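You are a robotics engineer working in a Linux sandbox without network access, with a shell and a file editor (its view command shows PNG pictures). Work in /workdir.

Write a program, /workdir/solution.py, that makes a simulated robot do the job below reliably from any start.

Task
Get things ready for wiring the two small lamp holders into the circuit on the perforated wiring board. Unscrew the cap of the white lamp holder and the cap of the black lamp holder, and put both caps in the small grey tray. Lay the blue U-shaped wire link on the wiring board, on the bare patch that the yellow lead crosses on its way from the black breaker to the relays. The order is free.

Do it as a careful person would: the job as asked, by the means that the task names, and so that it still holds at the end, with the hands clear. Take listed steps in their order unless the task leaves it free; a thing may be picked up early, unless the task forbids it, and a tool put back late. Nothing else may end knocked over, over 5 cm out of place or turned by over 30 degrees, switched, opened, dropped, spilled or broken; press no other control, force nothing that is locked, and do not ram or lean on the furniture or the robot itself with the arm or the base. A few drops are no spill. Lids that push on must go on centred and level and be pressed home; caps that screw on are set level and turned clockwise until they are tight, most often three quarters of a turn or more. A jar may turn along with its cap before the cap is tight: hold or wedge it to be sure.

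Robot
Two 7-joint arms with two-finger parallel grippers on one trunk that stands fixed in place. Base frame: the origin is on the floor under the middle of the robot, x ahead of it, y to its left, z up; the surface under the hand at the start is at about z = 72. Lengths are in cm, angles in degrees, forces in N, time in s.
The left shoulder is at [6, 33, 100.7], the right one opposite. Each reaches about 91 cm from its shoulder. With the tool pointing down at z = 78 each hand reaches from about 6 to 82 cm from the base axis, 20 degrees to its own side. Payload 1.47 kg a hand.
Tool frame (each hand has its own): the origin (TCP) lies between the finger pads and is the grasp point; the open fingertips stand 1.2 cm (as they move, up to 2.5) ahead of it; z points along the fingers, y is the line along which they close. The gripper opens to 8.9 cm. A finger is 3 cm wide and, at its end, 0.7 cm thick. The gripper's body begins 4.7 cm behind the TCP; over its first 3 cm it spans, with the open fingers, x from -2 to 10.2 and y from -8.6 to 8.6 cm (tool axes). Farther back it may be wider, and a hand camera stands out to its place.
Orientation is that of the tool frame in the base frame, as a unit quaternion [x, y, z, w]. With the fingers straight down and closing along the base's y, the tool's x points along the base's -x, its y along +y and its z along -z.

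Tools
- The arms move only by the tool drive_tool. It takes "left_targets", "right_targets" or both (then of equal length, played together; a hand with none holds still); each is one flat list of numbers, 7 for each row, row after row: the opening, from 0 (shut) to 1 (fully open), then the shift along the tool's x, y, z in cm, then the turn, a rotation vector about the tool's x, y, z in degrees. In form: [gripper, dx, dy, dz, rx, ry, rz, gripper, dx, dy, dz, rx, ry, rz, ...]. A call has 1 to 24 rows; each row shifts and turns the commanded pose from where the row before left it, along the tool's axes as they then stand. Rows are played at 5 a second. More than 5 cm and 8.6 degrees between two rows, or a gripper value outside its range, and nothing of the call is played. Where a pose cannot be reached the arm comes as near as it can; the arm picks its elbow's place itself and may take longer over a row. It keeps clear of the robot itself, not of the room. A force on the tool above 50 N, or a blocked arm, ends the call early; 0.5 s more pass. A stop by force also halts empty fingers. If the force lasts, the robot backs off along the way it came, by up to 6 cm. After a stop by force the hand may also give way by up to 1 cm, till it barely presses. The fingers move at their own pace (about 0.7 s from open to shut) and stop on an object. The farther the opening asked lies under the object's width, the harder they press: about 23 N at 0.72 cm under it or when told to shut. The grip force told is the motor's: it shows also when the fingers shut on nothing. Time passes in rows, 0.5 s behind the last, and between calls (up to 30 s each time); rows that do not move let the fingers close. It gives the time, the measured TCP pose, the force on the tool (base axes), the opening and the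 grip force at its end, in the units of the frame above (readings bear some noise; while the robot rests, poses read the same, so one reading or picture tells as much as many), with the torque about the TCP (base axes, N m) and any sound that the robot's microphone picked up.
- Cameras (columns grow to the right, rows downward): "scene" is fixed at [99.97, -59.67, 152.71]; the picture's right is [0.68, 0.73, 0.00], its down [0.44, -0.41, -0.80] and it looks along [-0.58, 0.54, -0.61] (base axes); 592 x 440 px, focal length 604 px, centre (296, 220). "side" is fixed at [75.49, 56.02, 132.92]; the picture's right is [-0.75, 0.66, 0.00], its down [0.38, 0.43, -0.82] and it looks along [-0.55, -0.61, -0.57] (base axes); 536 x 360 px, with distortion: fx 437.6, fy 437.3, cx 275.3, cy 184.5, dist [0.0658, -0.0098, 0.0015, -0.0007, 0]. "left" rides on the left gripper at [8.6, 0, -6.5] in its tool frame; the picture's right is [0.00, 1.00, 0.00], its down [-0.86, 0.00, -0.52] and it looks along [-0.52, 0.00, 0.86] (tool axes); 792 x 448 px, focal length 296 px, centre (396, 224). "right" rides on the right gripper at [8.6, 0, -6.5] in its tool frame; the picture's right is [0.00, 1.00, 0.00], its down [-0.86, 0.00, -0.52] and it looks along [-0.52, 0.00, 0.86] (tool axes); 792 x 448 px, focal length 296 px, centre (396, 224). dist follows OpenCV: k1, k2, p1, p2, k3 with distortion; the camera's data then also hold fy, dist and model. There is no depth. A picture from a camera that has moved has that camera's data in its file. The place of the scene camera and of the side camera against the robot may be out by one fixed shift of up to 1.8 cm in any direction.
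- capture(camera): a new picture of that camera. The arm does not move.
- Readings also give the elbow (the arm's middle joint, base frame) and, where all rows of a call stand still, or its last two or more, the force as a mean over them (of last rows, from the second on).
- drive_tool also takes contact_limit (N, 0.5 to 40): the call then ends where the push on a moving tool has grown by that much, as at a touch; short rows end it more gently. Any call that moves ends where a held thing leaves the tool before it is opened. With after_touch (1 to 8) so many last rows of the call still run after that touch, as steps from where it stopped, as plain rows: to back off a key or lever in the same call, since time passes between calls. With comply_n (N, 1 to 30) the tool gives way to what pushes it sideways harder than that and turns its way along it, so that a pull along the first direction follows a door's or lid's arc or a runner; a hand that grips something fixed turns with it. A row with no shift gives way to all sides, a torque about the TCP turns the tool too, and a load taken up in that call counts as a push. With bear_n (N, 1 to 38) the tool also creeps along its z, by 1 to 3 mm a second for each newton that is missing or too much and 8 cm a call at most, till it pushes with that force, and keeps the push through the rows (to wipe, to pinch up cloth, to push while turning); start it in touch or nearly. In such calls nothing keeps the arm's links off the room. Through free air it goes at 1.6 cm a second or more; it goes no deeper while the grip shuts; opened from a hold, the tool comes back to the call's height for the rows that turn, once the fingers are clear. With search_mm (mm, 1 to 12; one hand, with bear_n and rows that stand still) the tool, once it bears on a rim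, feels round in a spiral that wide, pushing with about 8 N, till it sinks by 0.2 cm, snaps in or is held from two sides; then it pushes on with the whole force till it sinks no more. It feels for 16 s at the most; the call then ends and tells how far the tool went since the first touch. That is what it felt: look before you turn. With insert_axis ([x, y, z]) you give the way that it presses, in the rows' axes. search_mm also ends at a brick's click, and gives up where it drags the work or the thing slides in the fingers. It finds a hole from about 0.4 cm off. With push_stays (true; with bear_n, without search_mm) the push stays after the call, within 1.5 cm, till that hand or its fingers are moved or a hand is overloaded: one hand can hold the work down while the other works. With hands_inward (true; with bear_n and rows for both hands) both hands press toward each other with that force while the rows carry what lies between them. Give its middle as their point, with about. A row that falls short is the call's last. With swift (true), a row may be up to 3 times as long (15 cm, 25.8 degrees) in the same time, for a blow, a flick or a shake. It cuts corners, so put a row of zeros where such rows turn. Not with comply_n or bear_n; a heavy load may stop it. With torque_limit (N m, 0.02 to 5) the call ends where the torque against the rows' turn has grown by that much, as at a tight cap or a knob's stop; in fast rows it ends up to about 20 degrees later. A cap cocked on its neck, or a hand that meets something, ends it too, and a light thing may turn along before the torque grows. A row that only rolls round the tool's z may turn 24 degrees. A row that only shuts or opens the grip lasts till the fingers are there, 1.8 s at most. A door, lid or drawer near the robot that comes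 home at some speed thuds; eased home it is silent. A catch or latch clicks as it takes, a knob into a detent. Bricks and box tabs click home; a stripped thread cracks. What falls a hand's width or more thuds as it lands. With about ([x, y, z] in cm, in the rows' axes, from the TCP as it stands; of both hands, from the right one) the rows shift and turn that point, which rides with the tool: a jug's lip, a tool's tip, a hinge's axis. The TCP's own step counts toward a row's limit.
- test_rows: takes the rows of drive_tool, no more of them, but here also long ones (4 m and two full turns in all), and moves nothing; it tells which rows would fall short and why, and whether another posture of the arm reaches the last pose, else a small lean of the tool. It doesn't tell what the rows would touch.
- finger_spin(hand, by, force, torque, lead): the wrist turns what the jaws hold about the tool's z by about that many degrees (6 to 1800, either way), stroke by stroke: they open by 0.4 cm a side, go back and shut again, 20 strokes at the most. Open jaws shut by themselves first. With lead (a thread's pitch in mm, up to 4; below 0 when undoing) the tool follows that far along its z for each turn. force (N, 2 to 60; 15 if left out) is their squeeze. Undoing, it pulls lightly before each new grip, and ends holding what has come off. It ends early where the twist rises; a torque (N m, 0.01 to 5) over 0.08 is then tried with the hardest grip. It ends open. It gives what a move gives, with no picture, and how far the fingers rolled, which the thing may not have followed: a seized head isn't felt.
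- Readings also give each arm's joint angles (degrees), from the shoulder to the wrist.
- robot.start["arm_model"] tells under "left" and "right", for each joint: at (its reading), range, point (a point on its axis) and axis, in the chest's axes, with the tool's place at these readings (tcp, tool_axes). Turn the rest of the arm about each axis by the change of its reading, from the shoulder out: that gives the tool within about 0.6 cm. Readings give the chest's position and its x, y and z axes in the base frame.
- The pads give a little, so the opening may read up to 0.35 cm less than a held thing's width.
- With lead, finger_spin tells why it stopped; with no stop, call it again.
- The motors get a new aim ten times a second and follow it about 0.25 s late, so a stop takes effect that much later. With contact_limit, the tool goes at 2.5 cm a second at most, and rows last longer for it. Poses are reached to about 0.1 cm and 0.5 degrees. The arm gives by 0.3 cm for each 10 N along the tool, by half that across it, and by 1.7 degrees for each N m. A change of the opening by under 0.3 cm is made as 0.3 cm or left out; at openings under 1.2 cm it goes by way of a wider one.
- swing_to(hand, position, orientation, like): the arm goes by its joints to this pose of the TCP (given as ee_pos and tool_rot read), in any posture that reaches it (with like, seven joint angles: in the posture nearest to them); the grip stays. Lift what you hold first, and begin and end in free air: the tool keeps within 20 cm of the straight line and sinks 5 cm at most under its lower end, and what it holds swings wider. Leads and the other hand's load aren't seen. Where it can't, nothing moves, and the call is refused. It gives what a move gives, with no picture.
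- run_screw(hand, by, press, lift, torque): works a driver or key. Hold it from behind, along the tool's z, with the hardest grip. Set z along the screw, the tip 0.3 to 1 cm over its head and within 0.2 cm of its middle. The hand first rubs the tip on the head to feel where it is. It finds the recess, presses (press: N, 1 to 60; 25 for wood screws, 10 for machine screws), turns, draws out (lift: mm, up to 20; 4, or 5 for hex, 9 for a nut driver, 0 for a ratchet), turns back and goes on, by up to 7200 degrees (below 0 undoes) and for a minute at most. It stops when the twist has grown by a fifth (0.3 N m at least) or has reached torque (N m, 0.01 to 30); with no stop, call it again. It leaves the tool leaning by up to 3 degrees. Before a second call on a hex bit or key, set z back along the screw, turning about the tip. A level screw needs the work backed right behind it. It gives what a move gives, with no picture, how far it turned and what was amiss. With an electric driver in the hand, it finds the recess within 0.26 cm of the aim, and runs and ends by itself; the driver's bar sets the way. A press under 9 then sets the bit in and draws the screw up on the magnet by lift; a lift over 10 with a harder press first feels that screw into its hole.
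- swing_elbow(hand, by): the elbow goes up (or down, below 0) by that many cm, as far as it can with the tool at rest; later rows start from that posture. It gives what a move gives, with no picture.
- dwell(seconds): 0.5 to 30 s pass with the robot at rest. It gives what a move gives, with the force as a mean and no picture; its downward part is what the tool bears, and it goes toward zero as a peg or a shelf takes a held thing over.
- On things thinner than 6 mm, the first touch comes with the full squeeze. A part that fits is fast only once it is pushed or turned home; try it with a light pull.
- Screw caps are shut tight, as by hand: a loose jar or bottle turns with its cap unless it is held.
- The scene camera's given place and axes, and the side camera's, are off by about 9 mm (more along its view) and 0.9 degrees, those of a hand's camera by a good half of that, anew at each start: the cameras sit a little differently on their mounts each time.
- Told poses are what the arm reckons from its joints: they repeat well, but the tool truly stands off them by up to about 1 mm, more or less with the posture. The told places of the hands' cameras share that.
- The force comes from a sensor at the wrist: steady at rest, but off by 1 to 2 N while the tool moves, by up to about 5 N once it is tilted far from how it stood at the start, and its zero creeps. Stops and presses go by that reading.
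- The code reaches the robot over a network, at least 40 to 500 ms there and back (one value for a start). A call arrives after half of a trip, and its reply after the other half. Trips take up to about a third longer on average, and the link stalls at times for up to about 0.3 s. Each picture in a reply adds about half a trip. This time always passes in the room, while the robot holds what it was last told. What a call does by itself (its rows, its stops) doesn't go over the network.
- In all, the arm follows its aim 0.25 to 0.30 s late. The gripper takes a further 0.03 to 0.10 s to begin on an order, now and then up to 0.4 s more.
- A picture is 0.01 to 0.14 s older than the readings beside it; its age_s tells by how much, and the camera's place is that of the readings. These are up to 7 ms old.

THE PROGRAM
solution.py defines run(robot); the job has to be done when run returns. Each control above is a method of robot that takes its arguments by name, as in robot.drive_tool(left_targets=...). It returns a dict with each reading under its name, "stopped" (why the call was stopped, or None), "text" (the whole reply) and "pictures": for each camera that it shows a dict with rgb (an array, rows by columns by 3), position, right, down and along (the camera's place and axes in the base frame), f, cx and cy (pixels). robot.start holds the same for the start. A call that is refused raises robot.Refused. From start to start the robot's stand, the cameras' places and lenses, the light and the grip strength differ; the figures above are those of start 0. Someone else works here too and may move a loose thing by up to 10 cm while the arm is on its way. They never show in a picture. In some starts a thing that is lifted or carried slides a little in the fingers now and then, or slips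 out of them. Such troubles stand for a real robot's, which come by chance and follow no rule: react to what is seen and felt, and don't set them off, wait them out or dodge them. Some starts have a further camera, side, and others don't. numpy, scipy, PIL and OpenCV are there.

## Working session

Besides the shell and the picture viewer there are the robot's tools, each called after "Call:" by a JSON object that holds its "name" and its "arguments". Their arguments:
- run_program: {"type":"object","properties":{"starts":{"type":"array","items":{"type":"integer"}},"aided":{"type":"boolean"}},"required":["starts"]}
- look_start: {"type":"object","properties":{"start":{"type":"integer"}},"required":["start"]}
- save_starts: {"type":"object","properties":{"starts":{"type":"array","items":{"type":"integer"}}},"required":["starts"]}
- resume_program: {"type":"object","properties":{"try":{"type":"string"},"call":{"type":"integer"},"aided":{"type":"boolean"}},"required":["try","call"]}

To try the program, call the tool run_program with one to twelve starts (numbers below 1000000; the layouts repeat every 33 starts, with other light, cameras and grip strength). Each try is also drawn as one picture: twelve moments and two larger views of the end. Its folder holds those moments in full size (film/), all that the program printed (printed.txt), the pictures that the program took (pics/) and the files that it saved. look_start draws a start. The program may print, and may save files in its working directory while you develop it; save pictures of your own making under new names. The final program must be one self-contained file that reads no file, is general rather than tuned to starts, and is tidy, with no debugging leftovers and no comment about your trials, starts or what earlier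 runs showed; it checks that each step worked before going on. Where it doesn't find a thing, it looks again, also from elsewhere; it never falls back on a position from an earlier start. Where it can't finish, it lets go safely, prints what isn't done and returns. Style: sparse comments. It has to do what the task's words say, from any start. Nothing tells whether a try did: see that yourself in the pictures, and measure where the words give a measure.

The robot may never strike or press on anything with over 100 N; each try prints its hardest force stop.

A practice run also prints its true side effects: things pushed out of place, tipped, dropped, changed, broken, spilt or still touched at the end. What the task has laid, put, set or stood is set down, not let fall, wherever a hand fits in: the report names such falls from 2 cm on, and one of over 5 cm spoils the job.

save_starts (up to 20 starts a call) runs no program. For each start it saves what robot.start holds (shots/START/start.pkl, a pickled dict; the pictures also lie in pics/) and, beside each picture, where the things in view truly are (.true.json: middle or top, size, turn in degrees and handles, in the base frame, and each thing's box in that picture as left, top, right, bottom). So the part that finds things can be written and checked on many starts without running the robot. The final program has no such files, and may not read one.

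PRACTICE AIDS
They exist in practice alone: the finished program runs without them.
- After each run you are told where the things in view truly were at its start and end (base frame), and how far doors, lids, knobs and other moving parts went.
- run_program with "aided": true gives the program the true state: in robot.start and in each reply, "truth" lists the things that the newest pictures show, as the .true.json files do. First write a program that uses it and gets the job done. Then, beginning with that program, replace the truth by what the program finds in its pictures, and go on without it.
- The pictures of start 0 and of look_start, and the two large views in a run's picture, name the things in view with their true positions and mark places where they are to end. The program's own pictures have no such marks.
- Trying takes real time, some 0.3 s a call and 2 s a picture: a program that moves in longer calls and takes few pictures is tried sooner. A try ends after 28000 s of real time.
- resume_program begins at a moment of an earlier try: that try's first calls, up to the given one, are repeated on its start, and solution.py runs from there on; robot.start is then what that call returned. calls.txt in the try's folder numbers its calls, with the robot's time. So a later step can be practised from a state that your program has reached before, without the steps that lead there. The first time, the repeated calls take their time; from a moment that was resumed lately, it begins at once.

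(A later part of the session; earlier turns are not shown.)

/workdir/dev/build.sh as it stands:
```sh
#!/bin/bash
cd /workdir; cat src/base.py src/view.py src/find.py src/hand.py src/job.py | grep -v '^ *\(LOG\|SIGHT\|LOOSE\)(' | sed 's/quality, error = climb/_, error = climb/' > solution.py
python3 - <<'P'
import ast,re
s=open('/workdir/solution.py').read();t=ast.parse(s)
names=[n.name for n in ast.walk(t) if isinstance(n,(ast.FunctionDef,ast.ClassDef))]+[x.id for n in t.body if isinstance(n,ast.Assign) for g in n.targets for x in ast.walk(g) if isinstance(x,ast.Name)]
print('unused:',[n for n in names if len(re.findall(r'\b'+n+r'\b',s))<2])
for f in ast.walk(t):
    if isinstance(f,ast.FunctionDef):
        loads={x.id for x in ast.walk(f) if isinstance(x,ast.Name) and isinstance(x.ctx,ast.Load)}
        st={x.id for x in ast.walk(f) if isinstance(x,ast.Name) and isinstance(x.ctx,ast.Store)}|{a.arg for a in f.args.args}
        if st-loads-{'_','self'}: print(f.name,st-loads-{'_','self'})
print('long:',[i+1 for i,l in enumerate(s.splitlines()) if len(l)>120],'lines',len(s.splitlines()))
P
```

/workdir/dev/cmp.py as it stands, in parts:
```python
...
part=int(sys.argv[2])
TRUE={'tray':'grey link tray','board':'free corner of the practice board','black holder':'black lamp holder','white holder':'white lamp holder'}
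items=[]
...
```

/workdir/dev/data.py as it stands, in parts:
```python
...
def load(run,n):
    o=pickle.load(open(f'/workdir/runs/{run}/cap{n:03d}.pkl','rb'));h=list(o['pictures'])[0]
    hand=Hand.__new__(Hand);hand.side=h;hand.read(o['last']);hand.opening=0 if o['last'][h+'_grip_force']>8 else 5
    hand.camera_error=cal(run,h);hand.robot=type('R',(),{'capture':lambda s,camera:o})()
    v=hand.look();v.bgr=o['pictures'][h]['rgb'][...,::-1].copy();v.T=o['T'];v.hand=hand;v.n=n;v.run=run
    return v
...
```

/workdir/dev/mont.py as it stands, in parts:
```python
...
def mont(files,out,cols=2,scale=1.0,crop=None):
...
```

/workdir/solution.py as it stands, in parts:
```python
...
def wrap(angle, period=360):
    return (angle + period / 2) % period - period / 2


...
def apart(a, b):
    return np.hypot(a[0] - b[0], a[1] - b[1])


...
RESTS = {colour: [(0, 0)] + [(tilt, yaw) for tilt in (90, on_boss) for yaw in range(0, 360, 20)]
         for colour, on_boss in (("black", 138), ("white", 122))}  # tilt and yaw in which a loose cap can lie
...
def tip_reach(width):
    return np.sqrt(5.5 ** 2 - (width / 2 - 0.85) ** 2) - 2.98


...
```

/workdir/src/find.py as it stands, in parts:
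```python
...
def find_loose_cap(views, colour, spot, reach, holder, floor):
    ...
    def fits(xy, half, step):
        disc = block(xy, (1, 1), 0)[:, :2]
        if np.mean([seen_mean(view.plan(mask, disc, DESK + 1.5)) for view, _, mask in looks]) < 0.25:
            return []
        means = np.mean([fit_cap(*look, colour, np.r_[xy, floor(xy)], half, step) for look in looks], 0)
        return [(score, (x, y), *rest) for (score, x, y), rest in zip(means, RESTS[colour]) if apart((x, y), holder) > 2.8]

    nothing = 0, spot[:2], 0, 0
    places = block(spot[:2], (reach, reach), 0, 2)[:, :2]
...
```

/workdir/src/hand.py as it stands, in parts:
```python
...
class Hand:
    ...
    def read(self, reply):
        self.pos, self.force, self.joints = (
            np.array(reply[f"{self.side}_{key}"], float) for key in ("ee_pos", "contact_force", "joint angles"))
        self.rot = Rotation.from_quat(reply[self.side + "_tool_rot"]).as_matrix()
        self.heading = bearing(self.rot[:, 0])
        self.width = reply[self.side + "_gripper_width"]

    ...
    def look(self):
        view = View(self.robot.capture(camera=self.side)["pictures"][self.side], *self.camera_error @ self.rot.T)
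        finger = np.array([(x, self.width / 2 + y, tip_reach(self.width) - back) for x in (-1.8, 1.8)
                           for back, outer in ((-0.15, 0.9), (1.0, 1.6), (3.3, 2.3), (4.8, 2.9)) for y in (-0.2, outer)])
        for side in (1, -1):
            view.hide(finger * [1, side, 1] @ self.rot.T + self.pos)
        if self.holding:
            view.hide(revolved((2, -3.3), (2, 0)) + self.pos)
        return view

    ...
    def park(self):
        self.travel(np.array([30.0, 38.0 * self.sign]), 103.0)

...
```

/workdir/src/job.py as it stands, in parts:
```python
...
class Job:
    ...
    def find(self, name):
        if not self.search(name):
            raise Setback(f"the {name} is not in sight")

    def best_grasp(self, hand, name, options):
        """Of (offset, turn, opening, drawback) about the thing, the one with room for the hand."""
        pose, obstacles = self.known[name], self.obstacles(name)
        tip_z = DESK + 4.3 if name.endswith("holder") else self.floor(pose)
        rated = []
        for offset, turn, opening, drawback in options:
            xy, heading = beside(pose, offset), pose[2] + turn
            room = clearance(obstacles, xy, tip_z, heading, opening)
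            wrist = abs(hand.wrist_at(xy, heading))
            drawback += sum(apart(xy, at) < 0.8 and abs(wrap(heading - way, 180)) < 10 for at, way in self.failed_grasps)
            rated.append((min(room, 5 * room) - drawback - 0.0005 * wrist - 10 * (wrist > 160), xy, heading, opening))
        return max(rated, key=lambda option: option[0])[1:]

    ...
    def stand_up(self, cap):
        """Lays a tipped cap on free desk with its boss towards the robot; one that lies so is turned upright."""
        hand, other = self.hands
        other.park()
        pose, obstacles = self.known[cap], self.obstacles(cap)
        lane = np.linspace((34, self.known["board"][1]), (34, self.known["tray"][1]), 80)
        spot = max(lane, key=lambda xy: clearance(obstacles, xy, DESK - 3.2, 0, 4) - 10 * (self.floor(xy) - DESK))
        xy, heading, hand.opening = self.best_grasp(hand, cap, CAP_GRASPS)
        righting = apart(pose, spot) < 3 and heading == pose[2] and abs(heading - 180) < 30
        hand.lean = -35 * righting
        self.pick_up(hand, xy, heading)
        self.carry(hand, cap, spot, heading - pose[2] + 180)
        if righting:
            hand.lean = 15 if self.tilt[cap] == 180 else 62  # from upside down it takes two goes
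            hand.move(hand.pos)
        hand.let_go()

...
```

```bash
cd /workdir && python3 - <<'E'
import re
def sub(f,a,b):
    s=open(f).read();assert a in s,a;open(f,'w').write(s.replace(a,b))
sub('src/find.py','''        return [(score, (x, y), *rest) for (score, x, y), rest in zip(means, RESTS[colour]) if apart((x, y), holder) > 2.8]
''','''        return [(score, (x, y), *rest) for (score, x, y), rest in zip(means, RESTS[colour])
                if apart((x, y), holder) > 2.8]
''')
sub('src/hand.py','''        finger = np.array([(x, self.width / 2 + y, tip_reach(self.width) - back) for x in (-1.8, 1.8)
                           for back, outer in ((-0.15, 0.9), (1.0, 1.6), (3.3, 2.3), (4.8, 2.9)) for y in (-0.2, outer)])
''','''        profile = (-0.15, 0.9), (1.0, 1.6), (3.3, 2.3), (4.8, 2.9)
        finger = np.array([(x, self.width / 2 + y, tip_reach(self.width) - back)
                           for x in (-1.8, 1.8) for back, outer in profile for y in (-0.2, outer)])
''')
sub('src/job.py','''            drawback += sum(apart(xy, at) < 0.8 and abs(wrap(heading - way, 180)) < 10 for at, way in self.failed_grasps)
''','''            drawback += sum(apart(xy, at) < 0.8 and abs(wrap(heading - way, 180)) < 10
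                            for at, way in self.failed_grasps)
''')
sub('src/job.py','''        hand, other = self.hands
        other.park()
        pose, obstacles''','''        if "board" not in self.known:
            self.find("board")
        hand, other = self.hands
        other.park()
        pose, obstacles''')
import json,glob
for f in glob.glob('shots/3/pics/*scene*.true.json'):
    d=json.load(open(f));L=d if isinstance(d,list) else d.get('things',d)
    for t in L:
        if 'free corner' in t['name'] or 'tray' in t['name']: print(t)
E
dev/build.sh; cp solution.py old/final_v1.py
```

```text
{'name': 'free corner of the practice board', 'top': [46.5, -15.0, 73.6], 'size': [7.0, 9.0], 'yaw': -90.0}
{'name': 'grey link tray', 'centre': [38.0, 18.0, 73.1], 'size': [17.0, 12.0, 2.2], 'yaw': 0.0, 'tilt': 0, 'foot_top_z': [72.0, 74.2], 'box': [343, 274, 440, 379]}
unused: ['run']
long: [] lines 870
```

Call:
{"name": "run_program", "arguments": {"starts": [100,101,102,103,104,105]}}

```text
start 100: the program ran to its end; ended at 462 s after 306 calls; force stops 0; side effects: none; picture: runs/026_start100/film.png
truly, at the start (base frame, cm): blue wire link middle [32.3, -2.0, 72.1], turned 0.0 degrees; free corner of the practice board top [46.5, -25.0, 73.6], turned -90.0 degrees; white lamp holder middle [40.0, 20.0, 73.7], turned -90.0 degrees; black lamp holder middle [45.0, -5.0, 73.7], turned -90.0 degrees; first relay dial cover middle [49.3, -30.3, 81.4], turned to -0.0 degrees (shut 0.0, open 110.0); first relay current dial middle [49.5, -30.4, 81.1], turned to 0.0 degrees (shut 0.0, open 126.0); first relay test button middle [49.5, -31.7, 81.4], slid to -0.0 (shut 0.0, open 0.2); feed lead relay end middle [47.0, -30.0, 79.6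], turned -3.0 degrees; first relay reset button middle [48.9, -32.9, 81.2], slid to -0.0 (shut 0.0, open 0.2); second relay dial cover middle [49.1, -35.0, 81.4], turned to -0.0 degrees (shut 0.0, open 110.0); yellow feed lead middle [42.0, -23.7, 77.0]; second relay current dial middle [49.2, -35.1, 81.1], turned to 63.0 degrees (shut 0.0, open 126.0); white holder cap middle [40.0, 20.0, 76.8], turned -90.0 degrees; second relay test button middle [49.3, -36.4, 81.4], slid to -0.0 (shut 0.0, open 0.2); breaker lever middle [38.1, -24.4, 76.9], turned to -22.0 degrees (shut -22.0, open 22.0); second relay reset button middle [48.6, -37.6, 81.2], slid to -0.0 (shut 0.0, open 0.2)
truly, at the end (base frame, cm): blue wire link middle [48.1, -24.3, 73.7], turned 90.0 degrees; free corner of the practice board top [46.5, -25.0, 73.6], turned -90.0 degrees; white lamp holder middle [40.0, 20.0, 73.7], turned -88.0 degrees; black lamp holder middle [44.9, -5.2, 73.7], turned -85.0 degrees; second relay reset button middle [48.6, -37.6, 81.2], slid to -0.0 (shut 0.0, open 0.2); second relay test button middle [49.3, -36.4, 81.4], slid to -0.0 (shut 0.0, open 0.2); second relay dial cover middle [49.1, -35.0, 81.4], turned to -0.0 degrees (shut 0.0, open 110.0); green rocker switch middle [38.1, -33.7, 75.4], turned to -8.0 degrees (shut -8.0, open 8.0); second relay current dial middle [49.2, -35.1, 81.1], turned to 63.0 degrees (shut 0.0, open 126.0); first relay reset button middle [48.9, -32.9, 81.2], slid to -0.0 (shut 0.0, open 0.2); first relay test button middle [49.5, -31.7, 81.4], slid to -0.0 (shut 0.0, open 0.2); first relay dial cover middle [49.3, -30.3, 81.4], turned to -0.0 degrees (shut 0.0, open 110.0); breaker lever middle [38.1, -24.4, 76.9], turned to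 -22.0 degrees (shut -22.0, open 22.0); breaker front load screw middle [37.4, -27.6, 75.1], turned to 0.0 degrees (shut 0.0, open 540.0); red switch lead end middle [37.4, -28.4, 74.5], turned 91.0 degrees; breaker rear load screw middle [38.9, -27.6, 75.1], turned to 0.0 degrees (shut 0.0, open 540.0)
truly, parts that move: first relay dial cover turns from 0 (shut) to 110 (open) degrees: -0 at the start, -0 to -0 on the way, -0 at the end; first relay current dial turns from 0 (shut) to 126 (open) degrees: 0 at the start, 0 to 0 on the way, 0 at the end; first relay test button slides from 0 (shut) to 2 (open) mm: -0 at the start, -0 to -0 on the way, -0 at the end; first relay reset button slides from 0 (shut) to 2 (open) mm: -0 at the start, -0 to -0 on the way, -0 at the end; second relay dial cover turns from 0 (shut) to 110 (open) degrees: -0 at the start, -0 to -0 on the way, -0 at the end; second relay current dial turns from 0 (shut) to 126 (open) degrees: 63 at the start, 63 to 63 on the way, 63 at the end; second relay test button slides from 0 (shut) to 2 (open) mm: -0 at the start, -0 to -0 on the way, -0 at the end; breaker lever turns from -22 (shut) to 22 (open) degrees: -22 at the start, -22 to -22 on the way, -22 at the end
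Done.

start 101: the program ran to its end; ended at 475 s after 322 calls; force stops 0; side effects: none; picture: runs/026_start101/film.png
truly, at the start (base frame, cm): blue wire link middle [32.3, 3.0, 72.1], turned 0.0 degrees; free corner of the practice board top [46.5, -20.0, 73.6], turned -90.0 degrees; white lamp holder middle [40.0, 25.0, 73.7], turned -90.0 degrees; black lamp holder middle [45.0, 0.0, 73.7], turned -90.0 degrees; first relay dial cover middle [49.3, -25.3, 81.4], turned to -0.0 degrees (shut 0.0, open 110.0); first relay current dial middle [49.5, -25.4, 81.1], turned to 0.0 degrees (shut 0.0, open 126.0); first relay test button middle [49.5, -26.7, 81.4], slid to -0.0 (shut 0.0, open 0.2); feed lead relay end middle [47.0, -25.0, 79.6], turned -3.0 degrees; first relay reset button middle [48.9, -27.9, 81.2], slid to -0.0 (shut 0.0, open 0.2); second relay dial cover middle [49.1, -30.0, 81.4], turned to -0.0 degrees (shut 0.0, open 110.0); second relay current dial middle [49.2, -30.1, 81.1], turned to 63.0 degrees (shut 0.0, open 126.0); yellow feed lead middle [42.0, -18.7, 77.0]; second relay test button middle [49.3, -31.4, 81.4], slid to -0.0 (shut 0.0, open 0.2); breaker lever middle [38.1, -19.4, 76.9], turned to -22.0 degrees (shut -22.0, open 22.0); second relay reset button middle [48.6, -32.6, 81.2], slid to -0.0 (shut 0.0, open 0.2); feed lead breaker end middle [37.2, -16.0, 74.5], turned -89.0 degrees
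truly, at the end (base frame, cm): blue wire link middle [48.9, -19.1, 73.7], turned 90.0 degrees; free corner of the practice board top [46.5, -20.0, 73.6], turned -90.0 degrees; white lamp holder middle [39.9, 25.0, 73.7], turned -88.0 degrees; black lamp holder middle [44.8, 0.2, 73.7], turned -85.0 degrees; second relay dial cover middle [49.1, -30.0, 81.4], turned to -0.0 degrees (shut 0.0, open 110.0); green rocker switch middle [38.1, -28.7, 75.4], turned to -8.0 degrees (shut -8.0, open 8.0); red switch lead middle [39.3, -25.9, 74.2]; red switch lead end middle [37.4, -23.4, 74.5], turned 91.0 degrees; breaker lever middle [38.1, -19.4, 76.9], turned to -22.0 degrees (shut -22.0, open 22.0); wiring practice board middle [44.0, -27.0, 76.6], turned -90.0 degrees; yellow feed lead middle [42.0, -18.7, 77.0]; white charging cable middle [50.1, 34.9, 74.9]; white charger middle [54.0, 46.9, 77.1], turned -77.0 degrees; feed lead breaker end middle [37.2, -16.0, 74.5], turned -89.0 degrees; black lamp cord middle [34.6, 60.1, 73.8]; narrow red wire link middle [32.9, 15.4, 72.5], turned 10.0 degrees
truly, parts that move: first relay dial cover turns from 0 (shut) to 110 (open) degrees: -0 at the start, -0 to -0 on the way, -0 at the end; first relay current dial turns from 0 (shut) to 126 (open) degrees: 0 at the start, 0 to 0 on the way, 0 at the end; first relay test button slides from 0 (shut) to 2 (open) mm: -0 at the start, -0 to -0 on the way, -0 at the end; first relay reset button slides from 0 (shut) to 2 (open) mm: -0 at the start, -0 to -0 on the way, -0 at the end; second relay dial cover turns from 0 (shut) to 110 (open) degrees: -0 at the start, -0 to -0 on the way, -0 at the end; second relay current dial turns from 0 (shut) to 126 (open) degrees: 63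 at the start, 63 to 63 on the way, 63 at the end; second relay test button slides from 0 (shut) to 2 (open) mm: -0 at the start, -0 to -0 on the way, -0 at the end; breaker lever turns from -22 (shut) to 22 (open) degrees: -22 at the start, -22 to -22 on the way, -22 at the end
Setback: stopped in row 1 (right hand): the held thing left the tool; the commanded pose is now the measured one
Done.

start 102: the program ran to its end; ended at 468 s after 304 calls; force stops 0; side effects: none; picture: runs/026_start102/film.png
truly, at the start (base frame, cm): blue wire link middle [32.3, 8.0, 72.1], turned 0.0 degrees; free corner of the practice board top [46.5, -15.0, 73.6], turned -90.0 degrees; white lamp holder middle [40.0, 30.0, 73.7], turned -90.0 degrees; black lamp holder middle [45.0, 5.0, 73.7], turned -90.0 degrees; first relay dial cover middle [49.3, -20.3, 81.4], turned to -0.0 degrees (shut 0.0, open 110.0); first relay current dial middle [49.5, -20.3, 81.1], turned to 0.0 degrees (shut 0.0, open 126.0); first relay test button middle [49.5, -21.7, 81.4], slid to -0.0 (shut 0.0, open 0.2); first relay reset button middle [48.9, -22.9, 81.2], slid to -0.0 (shut 0.0, open 0.2); feed lead relay end middle [47.0, -20.0, 79.6], turned -3.0 degrees; second relay dial cover middle [49.1, -25.0, 81.4], turned to -0.0 degrees (shut 0.0, open 110.0); second relay current dial middle [49.2, -25.1, 81.1], turned to 63.0 degrees (shut 0.0, open 126.0); second relay test button middle [49.3, -26.4, 81.4], slid to -0.0 (shut 0.0, open 0.2); second relay reset button middle [48.7, -27.6, 81.2], slid to -0.0 (shut 0.0, open 0.2); yellow feed lead middle [42.0, -13.6, 77.0]; breaker lever middle [38.1, -14.4, 76.9], turned to -22.0 degrees (shut -22.0, open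 22.0); breaker rear load screw middle [39.0, -17.6, 75.1], turned to 0.0 degrees (shut 0.0, open 540.0)
truly, at the end (base frame, cm): blue wire link middle [48.9, -14.5, 73.7], turned 91.0 degrees; free corner of the practice board top [46.5, -15.0, 73.6], turned -90.0 degrees; white lamp holder middle [40.0, 30.0, 73.7], turned -89.0 degrees; black lamp holder middle [45.0, 5.1, 73.7], turned -86.0 degrees; second relay reset button middle [48.7, -27.6, 81.2], slid to -0.0 (shut 0.0, open 0.2); second relay test button middle [49.3, -26.4, 81.4], slid to -0.0 (shut 0.0, open 0.2); second relay dial cover middle [49.1, -25.0, 81.4], turned to -0.0 degrees (shut 0.0, open 110.0); green rocker switch middle [38.1, -23.7, 75.4], turned to -8.0 degrees (shut -8.0, open 8.0); first relay test button middle [49.5, -21.7, 81.4], slid to -0.0 (shut 0.0, open 0.2); first relay dial cover middle [49.3, -20.3, 81.4], turned to -0.0 degrees (shut 0.0, open 110.0); white charging cable middle [50.1, 39.9, 74.9]; red switch lead middle [39.3, -20.9, 74.2]; red switch lead end middle [37.4, -18.4, 74.5], turned 91.0 degrees; narrow red wire link middle [32.9, 20.5, 72.5], turned 10.0 degrees; wiring practice board middle [44.0, -22.0, 76.6], turned -90.0 degrees; breaker lever middle [38.1, -14.4, 76.9], turned to -22.0 degrees (shut -22.0, open 22.0)
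truly, parts that move: first relay dial cover turns from 0 (shut) to 110 (open) degrees: -0 at the start, -0 to -0 on the way, -0 at the end; first relay current dial turns from 0 (shut) to 126 (open) degrees: 0 at the start, 0 to 0 on the way, 0 at the end; first relay test button slides from 0 (shut) to 2 (open) mm: -0 at the start, -0 to -0 on the way, -0 at the end; first relay reset button slides from 0 (shut) to 2 (open) mm: -0 at the start, -0 to -0 on the way, -0 at the end; second relay dial cover turns from 0 (shut) to 110 (open) degrees: -0 at the start, -0 to -0 on the way, -0 at the end; second relay current dial turns from 0 (shut) to 126 (open) degrees: 63 at the start, 63 to 63 on the way, 63 at the end; second relay test button slides from 0 (shut) to 2 (open) mm: -0 at the start, -0 to -0 on the way, -0 at the end; second relay reset button slides from 0 (shut) to 2 (open) mm: -0 at the start, -0 to -0 on the way, -0 at the end
Done.

start 103: the program ran to its end; ended at 539 s after 307 calls; force stops 0; side effects: none; picture: runs/026_start103/film.png
truly, at the start (base frame, cm): blue wire link middle [32.3, -2.0, 72.1], turned 0.0 degrees; free corner of the practice board top [46.5, -25.0, 73.6], turned -90.0 degrees; white lamp holder middle [40.0, 20.0, 73.7], turned -90.0 degrees; black lamp holder middle [45.0, -5.0, 73.7], turned -90.0 degrees; first relay dial cover middle [49.3, -30.3, 81.4], turned to -0.0 degrees (shut 0.0, open 110.0); first relay test button middle [49.5, -31.7, 81.4], slid to -0.0 (shut 0.0, open 0.2); first relay current dial middle [49.5, -30.4, 81.1], turned to 0.0 degrees (shut 0.0, open 126.0); first relay reset button middle [48.9, -32.9, 81.2], slid to -0.0 (shut 0.0, open 0.2); second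 relay dial cover middle [49.1, -35.0, 81.4], turned to -0.0 degrees (shut 0.0, open 110.0); second relay current dial middle [49.2, -35.1, 81.1], turned to 63.0 degrees (shut 0.0, open 126.0); feed lead relay end middle [47.0, -30.0, 79.6], turned -3.0 degrees; second relay test button middle [49.3, -36.4, 81.4], slid to -0.0 (shut 0.0, open 0.2); second relay reset button middle [48.6, -37.6, 81.2], slid to -0.0 (shut 0.0, open 0.2); yellow feed lead middle [42.0, -23.7, 77.0]; first relay second lower screw middle [45.8, -31.5, 76.2], turned to 0.0 degrees (shut 0.0, open 540.0); first relay third lower screw middle [45.8, -33.1, 76.2], turned to 0.0 degrees (shut 0.0, open 540.0)
truly, at the end (base frame, cm): blue wire link middle [48.7, -24.2, 73.7], turned 90.0 degrees; free corner of the practice board top [46.5, -25.0, 73.6], turned -90.0 degrees; white lamp holder middle [40.0, 19.9, 73.7], turned -88.0 degrees; black lamp holder middle [45.1, -5.1, 73.7], turned -84.0 degrees; second relay reset button middle [48.6, -37.6, 81.2], slid to -0.0 (shut 0.0, open 0.2); second relay test button middle [49.3, -36.4, 81.4], slid to -0.0 (shut 0.0, open 0.2); second relay dial cover middle [49.1, -35.0, 81.4], turned to -0.0 degrees (shut 0.0, open 110.0); green rocker switch middle [38.1, -33.7, 75.4], turned to -8.0 degrees (shut -8.0, open 8.0); second relay current dial middle [49.2, -35.1, 81.1], turned to 63.0 degrees (shut 0.0, open 126.0); first relay reset button middle [48.9, -32.9, 81.2], slid to -0.0 (shut 0.0, open 0.2); first relay test button middle [49.5, -31.7, 81.4], slid to -0.0 (shut 0.0, open 0.2); first relay dial cover middle [49.3, -30.3, 81.4], turned to -0.0 degrees (shut 0.0, open 110.0); first relay current dial middle [49.5, -30.4, 81.1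], turned to 0.0 degrees (shut 0.0, open 126.0); breaker lever middle [38.1, -24.4, 76.9], turned to -22.0 degrees (shut -22.0, open 22.0); breaker front load screw middle [37.4, -27.6, 75.1], turned to 0.0 degrees (shut 0.0, open 540.0); red switch lead end middle [37.4, -28.4, 74.5], turned 91.0 degrees
truly, parts that move: first relay dial cover turns from 0 (shut) to 110 (open) degrees: -0 at the start, -0 to -0 on the way, -0 at the end; first relay test button slides from 0 (shut) to 2 (open) mm: -0 at the start, -0 to -0 on the way, -0 at the end; first relay current dial turns from 0 (shut) to 126 (open) degrees: 0 at the start, 0 to 0 on the way, 0 at the end; first relay reset button slides from 0 (shut) to 2 (open) mm: -0 at the start, -0 to -0 on the way, -0 at the end; second relay dial cover turns from 0 (shut) to 110 (open) degrees: -0 at the start, -0 to -0 on the way, -0 at the end; second relay current dial turns from 0 (shut) to 126 (open) degrees: 63 at the start, 63 to 63 on the way, 63 at the end; second relay test button slides from 0 (shut) to 2 (open) mm: -0 at the start, -0 to -0 on the way, -0 at the end; second relay reset button slides from 0 (shut) to 2 (open) mm: -0 at the start, -0 to -0 on the way, -0 at the end
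Done.

start 104: the program ran to its end; ended at 466 s after 323 calls; force stops 0; side effects: none; picture: runs/026_start104/film.png
truly, at the start (base frame, cm): blue wire link middle [32.3, 3.0, 72.1], turned 0.0 degrees; free corner of the practice board top [46.5, -20.0, 73.6], turned -90.0 degrees; white lamp holder middle [40.0, 25.0, 73.7], turned -90.0 degrees; black lamp holder middle [45.0, 0.0, 73.7], turned -90.0 degrees; first relay dial cover middle [49.3, -25.3, 81.4], turned to -0.0 degrees (shut 0.0, open 110.0); first relay current dial middle [49.5, -25.4, 81.1], turned to 0.0 degrees (shut 0.0, open 126.0); first relay test button middle [49.5, -26.7, 81.4], slid to -0.0 (shut 0.0, open 0.2); feed lead relay end middle [47.0, -25.0, 79.6], turned -3.0 degrees; yellow feed lead middle [42.0, -18.7, 77.0]; first relay reset button middle [48.9, -27.9, 81.2], slid to -0.0 (shut 0.0, open 0.2); breaker lever middle [38.1, -19.4, 76.9], turned to -22.0 degrees (shut -22.0, open 22.0); second relay dial cover middle [49.1, -30.0, 81.4], turned to -0.0 degrees (shut 0.0, open 110.0); second relay current dial middle [49.2, -30.1, 81.1], turned to 63.0 degrees (shut 0.0, open 126.0); breaker rear line screw middle [38.8, -16.8, 75.1], turned to 0.0 degrees (shut 0.0, open 540.0); second relay test button middle [49.3, -31.4, 81.4], slid to -0.0 (shut 0.0, open 0.2); breaker front line screw middle [37.2, -16.8, 75.1], turned to 0.0 degrees (shut 0.0, open 540.0)
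truly, at the end (base frame, cm): blue wire link middle [48.5, -18.7, 73.7], turned 90.0 degrees; free corner of the practice board top [46.5, -20.0, 73.6], turned -90.0 degrees; white lamp holder middle [40.0, 25.0, 73.7], turned -89.0 degrees; black lamp holder middle [44.8, 0.3, 73.7], turned -88.0 degrees; second relay reset button middle [48.6, -32.6, 81.2], slid to -0.0 (shut 0.0, open 0.2); second relay test button middle [49.3, -31.4, 81.4], slid to -0.0 (shut 0.0, open 0.2); second relay dial cover middle [49.1, -30.0, 81.4], turned to -0.0 degrees (shut 0.0, open 110.0); green rocker switch middle [38.1, -28.7, 75.4], turned to -8.0 degrees (shut -8.0, open 8.0); second relay current dial middle [49.2, -30.1, 81.1], turned to 63.0 degrees (shut 0.0, open 126.0); first relay reset button middle [48.9, -27.9, 81.2], slid to -0.0 (shut 0.0, open 0.2); first relay test button middle [49.5, -26.7, 81.4], slid to -0.0 (shut 0.0, open 0.2); feed lead relay end middle [47.0, -25.0, 79.6], turned -3.0 degrees; first relay dial cover middle [49.3, -25.3, 81.4], turned to -0.0 degrees (shut 0.0, open 110.0); first relay current dial middle [49.5, -25.4, 81.1], turned to 0.0 degrees (shut 0.0, open 126.0); red switch lead middle [39.3, -25.9, 74.2]; red switch lead end middle [37.4, -23.4, 74.5], turned 91.0 degrees
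truly, parts that move: first relay dial cover turns from 0 (shut) to 110 (open) degrees: -0 at the start, -0 to -0 on the way, -0 at the end; first relay current dial turns from 0 (shut) to 126 (open) degrees: 0 at the start, 0 to 0 on the way, 0 at the end; first relay test button slides from 0 (shut) to 2 (open) mm: -0 at the start, -0 to -0 on the way, -0 at the end; first relay reset button slides from 0 (shut) to 2 (open) mm: -0 at the start, -0 to -0 on the way, -0 at the end; breaker lever turns from -22 (shut) to 22 (open) degrees: -22 at the start, -22 to -22 on the way, -22 at the end; second relay dial cover turns from 0 (shut) to 110 (open) degrees: -0 at the start, -0 to -0 on the way, -0 at the end; second relay current dial turns from 0 (shut) to 126 (open) degrees: 63 at the start, 63 to 63 on the way, 63 at the end; breaker rear line screw turns from 0 (shut) to 540 (open) degrees: 0 at the start, 0 to 0 on the way, 0 at the end
Setback: stopped in row 7 (right hand): the held thing left the tool; the commanded pose is now the measured one
Done.

start 105: the program ran to its end; ended at 522 s after 326 calls; force stops 0; side effects: none; picture: runs/026_start105/film.png
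truly, at the start (base frame, cm): blue wire link middle [32.3, 8.0, 72.1], turned 0.0 degrees; free corner of the practice board top [46.5, -15.0, 73.6], turned -90.0 degrees; white lamp holder middle [40.0, 30.0, 73.7], turned -90.0 degrees; black lamp holder middle [45.0, 5.0, 73.7], turned -90.0 degrees; first relay dial cover middle [49.3, -20.3, 81.4], turned to -0.0 degrees (shut 0.0, open 110.0); first relay current dial middle [49.5, -20.4, 81.1], turned to 0.0 degrees (shut 0.0, open 126.0); breaker lever middle [38.1, -14.4, 76.9], turned to -22.0 degrees (shut -22.0, open 22.0); feed lead relay end middle [47.0, -20.0, 79.6], turned -3.0 degrees; yellow feed lead middle [42.0, -13.7, 77.0]; first relay test button middle [49.5, -21.7, 81.4], slid to -0.0 (shut 0.0, open 0.2); first relay reset button middle [48.9, -22.9, 81.2], slid to -0.0 (shut 0.0, open 0.2); second relay dial cover middle [49.1, -25.0, 81.4], turned to -0.0 degrees (shut 0.0, open 110.0); second relay current dial middle [49.2, -25.1, 81.1], turned to 63.0 degrees (shut 0.0, open 126.0); white holder cap middle [40.0, 30.0, 76.8], turned -90.0 degrees; feed lead breaker end middle [37.2, -11.0, 74.5], turned -89.0 degrees; second relay test button middle [49.3, -26.4, 81.4], slid to -0.0 (shut 0.0, open 0.2)
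truly, at the end (base frame, cm): blue wire link middle [48.5, -14.0, 73.7], turned 91.0 degrees; free corner of the practice board top [46.5, -15.0, 73.6], turned -90.0 degrees; white lamp holder middle [39.8, 30.2, 73.7], turned -90.0 degrees; black lamp holder middle [44.9, 5.0, 73.7], turned -90.0 degrees; green rocker switch middle [38.1, -23.7, 75.4], turned to -8.0 degrees (shut -8.0, open 8.0); first relay reset button middle [48.9, -22.9, 81.2], slid to -0.0 (shut 0.0, open 0.2); first relay test button middle [49.5, -21.7, 81.4], slid to -0.0 (shut 0.0, open 0.2); feed lead relay end middle [47.0, -20.0, 79.6], turned -3.0 degrees; first relay dial cover middle [49.3, -20.3, 81.4], turned to -0.0 degrees (shut 0.0, open 110.0); first relay current dial middle [49.5, -20.4, 81.1], turned to 0.0 degrees (shut 0.0, open 126.0); white charging cable middle [50.1, 39.9, 74.9]; red switch lead middle [39.3, -20.9, 74.2]; red switch lead end middle [37.4, -18.4, 74.5], turned 91.0 degrees; narrow red wire link middle [32.9, 20.5, 72.5], turned 10.0 degrees; wiring practice board middle [44.0, -22.0, 76.6], turned -90.0 degrees; breaker lever middle [38.1, -14.4, 76.9], turned to -22.0 degrees (shut -22.0, open 22.0)
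truly, parts that move: first relay dial cover turns from 0 (shut) to 110 (open) degrees: -0 at the start, -0 to -0 on the way, -0 at the end; first relay current dial turns from 0 (shut) to 126 (open) degrees: 0 at the start, 0 to 0 on the way, 0 at the end; breaker lever turns from -22 (shut) to 22 (open) degrees: -22 at the start, -22 to -22 on the way, -22 at the end; first relay test button slides from 0 (shut) to 2 (open) mm: -0 at the start, -0 to -0 on the way, -0 at the end; first relay reset button slides from 0 (shut) to 2 (open) mm: -0 at the start, -0 to -0 on the way, -0 at the end; second relay dial cover turns from 0 (shut) to 110 (open) degrees: -0 at the start, -0 to -0 on the way, -0 at the end; second relay current dial turns from 0 (shut) to 126 (open) degrees: 63 at the start, 63 to 63 on the way, 63 at the end; second relay test button slides from 0 (shut) to 2 (open) mm: -0 at the start, -0 to -0 on the way, -0 at the end
Setback: stopped in row 12 (right hand): the held thing left the tool; the commanded pose is now the measured one
Done.
```

```bash
cd /workdir && cmp solution.py old/final_v1.py && echo same; ls runs/026_start100 runs/026_start100/film; ls runs/026_start100/pics | tail -8; tail -22 runs/026_start100/calls.txt | cut -c1-150
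```

```text
same
runs/026_start100:
calls.txt
film
film.png
pics
printed.txt
solution.py

runs/026_start100/film:
00_0s.png
01_24s.png
02_50s.png
03_74s.png
04_99s.png
05_125s.png
06_165s.png
07_205s.png
08_254s.png
09_313s.png
10_387s.png
11_462s.png
334_left.json
334_left.png
338_left.json
338_left.png
342_left.json
342_left.png
346_left.json
346_left.png
285 434.9 s drive_tool
286 435.1 s capture
287 438.2 s drive_tool
288 439.2 s drive_tool
289 442.5 s drive_tool
290 444.1 s drive_tool
291 444.3 s capture
292 446.1 s drive_tool
293 447.5 s drive_tool
294 448.4 s drive_tool
295 448.6 s capture
296 449.8 s drive_tool
297 451.3 s drive_tool
298 452.2 s drive_tool
299 452.3 s capture
300 454.1 s drive_tool
301 455.6 s drive_tool
302 456.7 s drive_tool
303 456.8 s capture
304 459.7 s drive_tool
305 460.6 s drive_tool
306 461.4 s drive_tool
```

View /workdir/runs/026_start101/film.png

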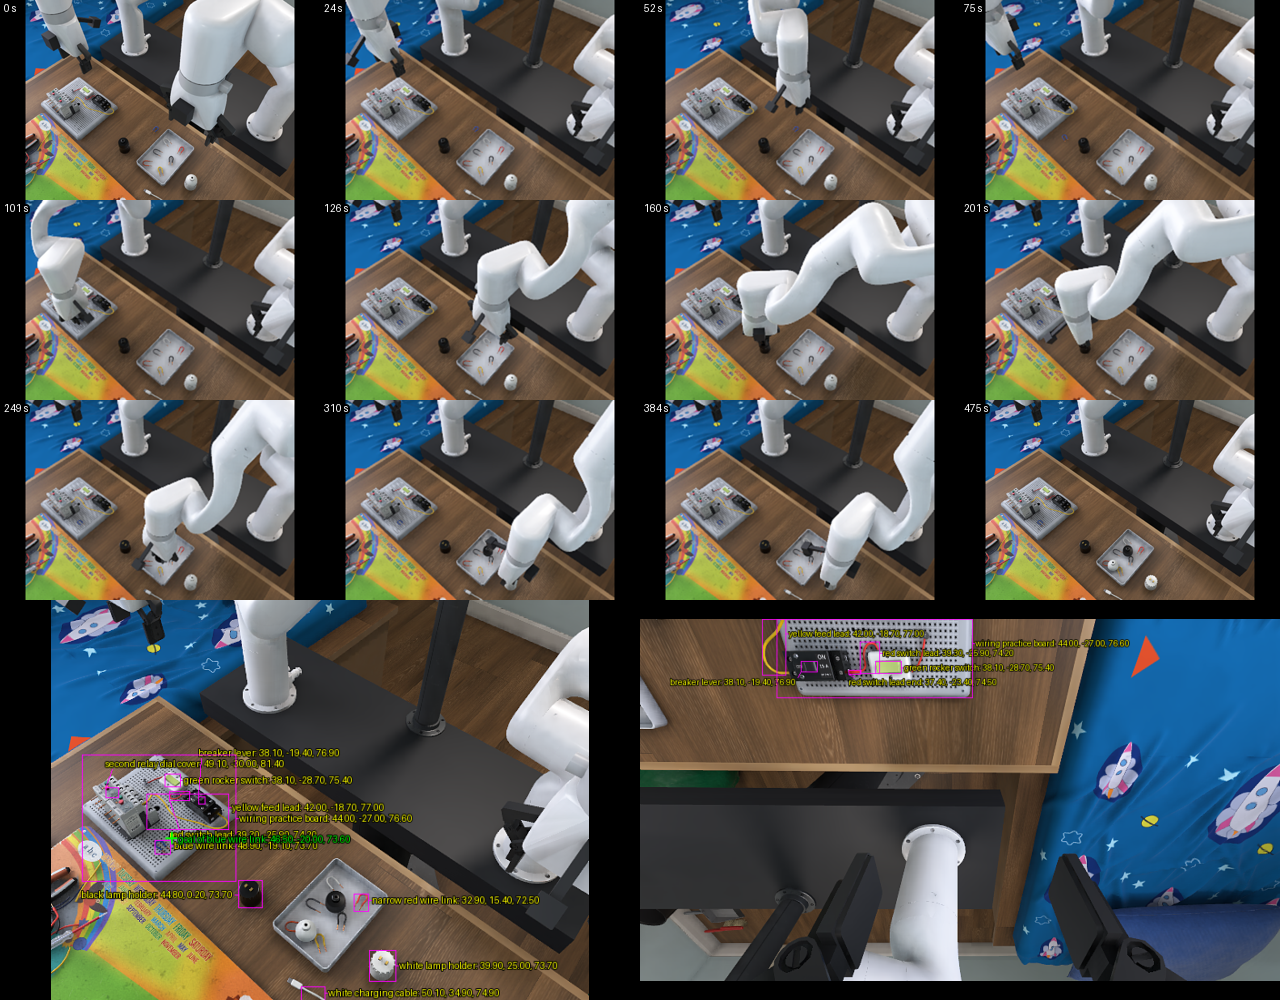

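```bash
cd /workdir && cat > dev/ends.py <<'E'
import sys,glob,cv2,json,numpy as np
sys.path.insert(0,'/workdir/dev');from mont import mont
ims=[]
for pat in sys.argv[1:]:
  for d in sorted(glob.glob(f'/workdir/runs/{pat}_start*'),key=lambda d:int(d.split('start')[1])):
    key=lambda f:int(f.split('/')[-1].split('_')[0])
    L=sorted(glob.glob(d+'/pics/*_left.png'),key=key);R=sorted(glob.glob(d+'/pics/*_right.png'),key=key)
    a=cv2.imread(L[-1])[:280,150:650];b=cv2.imread(R[-1])[:280,150:650][:,100:400]
    im=np.hstack([a,b]);cv2.putText(im,d.split('start')[1],(4,22),0,0.8,(0,255,255),2);ims.append(im)
mont(ims,'/workdir/viz/ends.png',2,0.95)
E
python3 dev/ends.py 026
```

```text
(no output)
```

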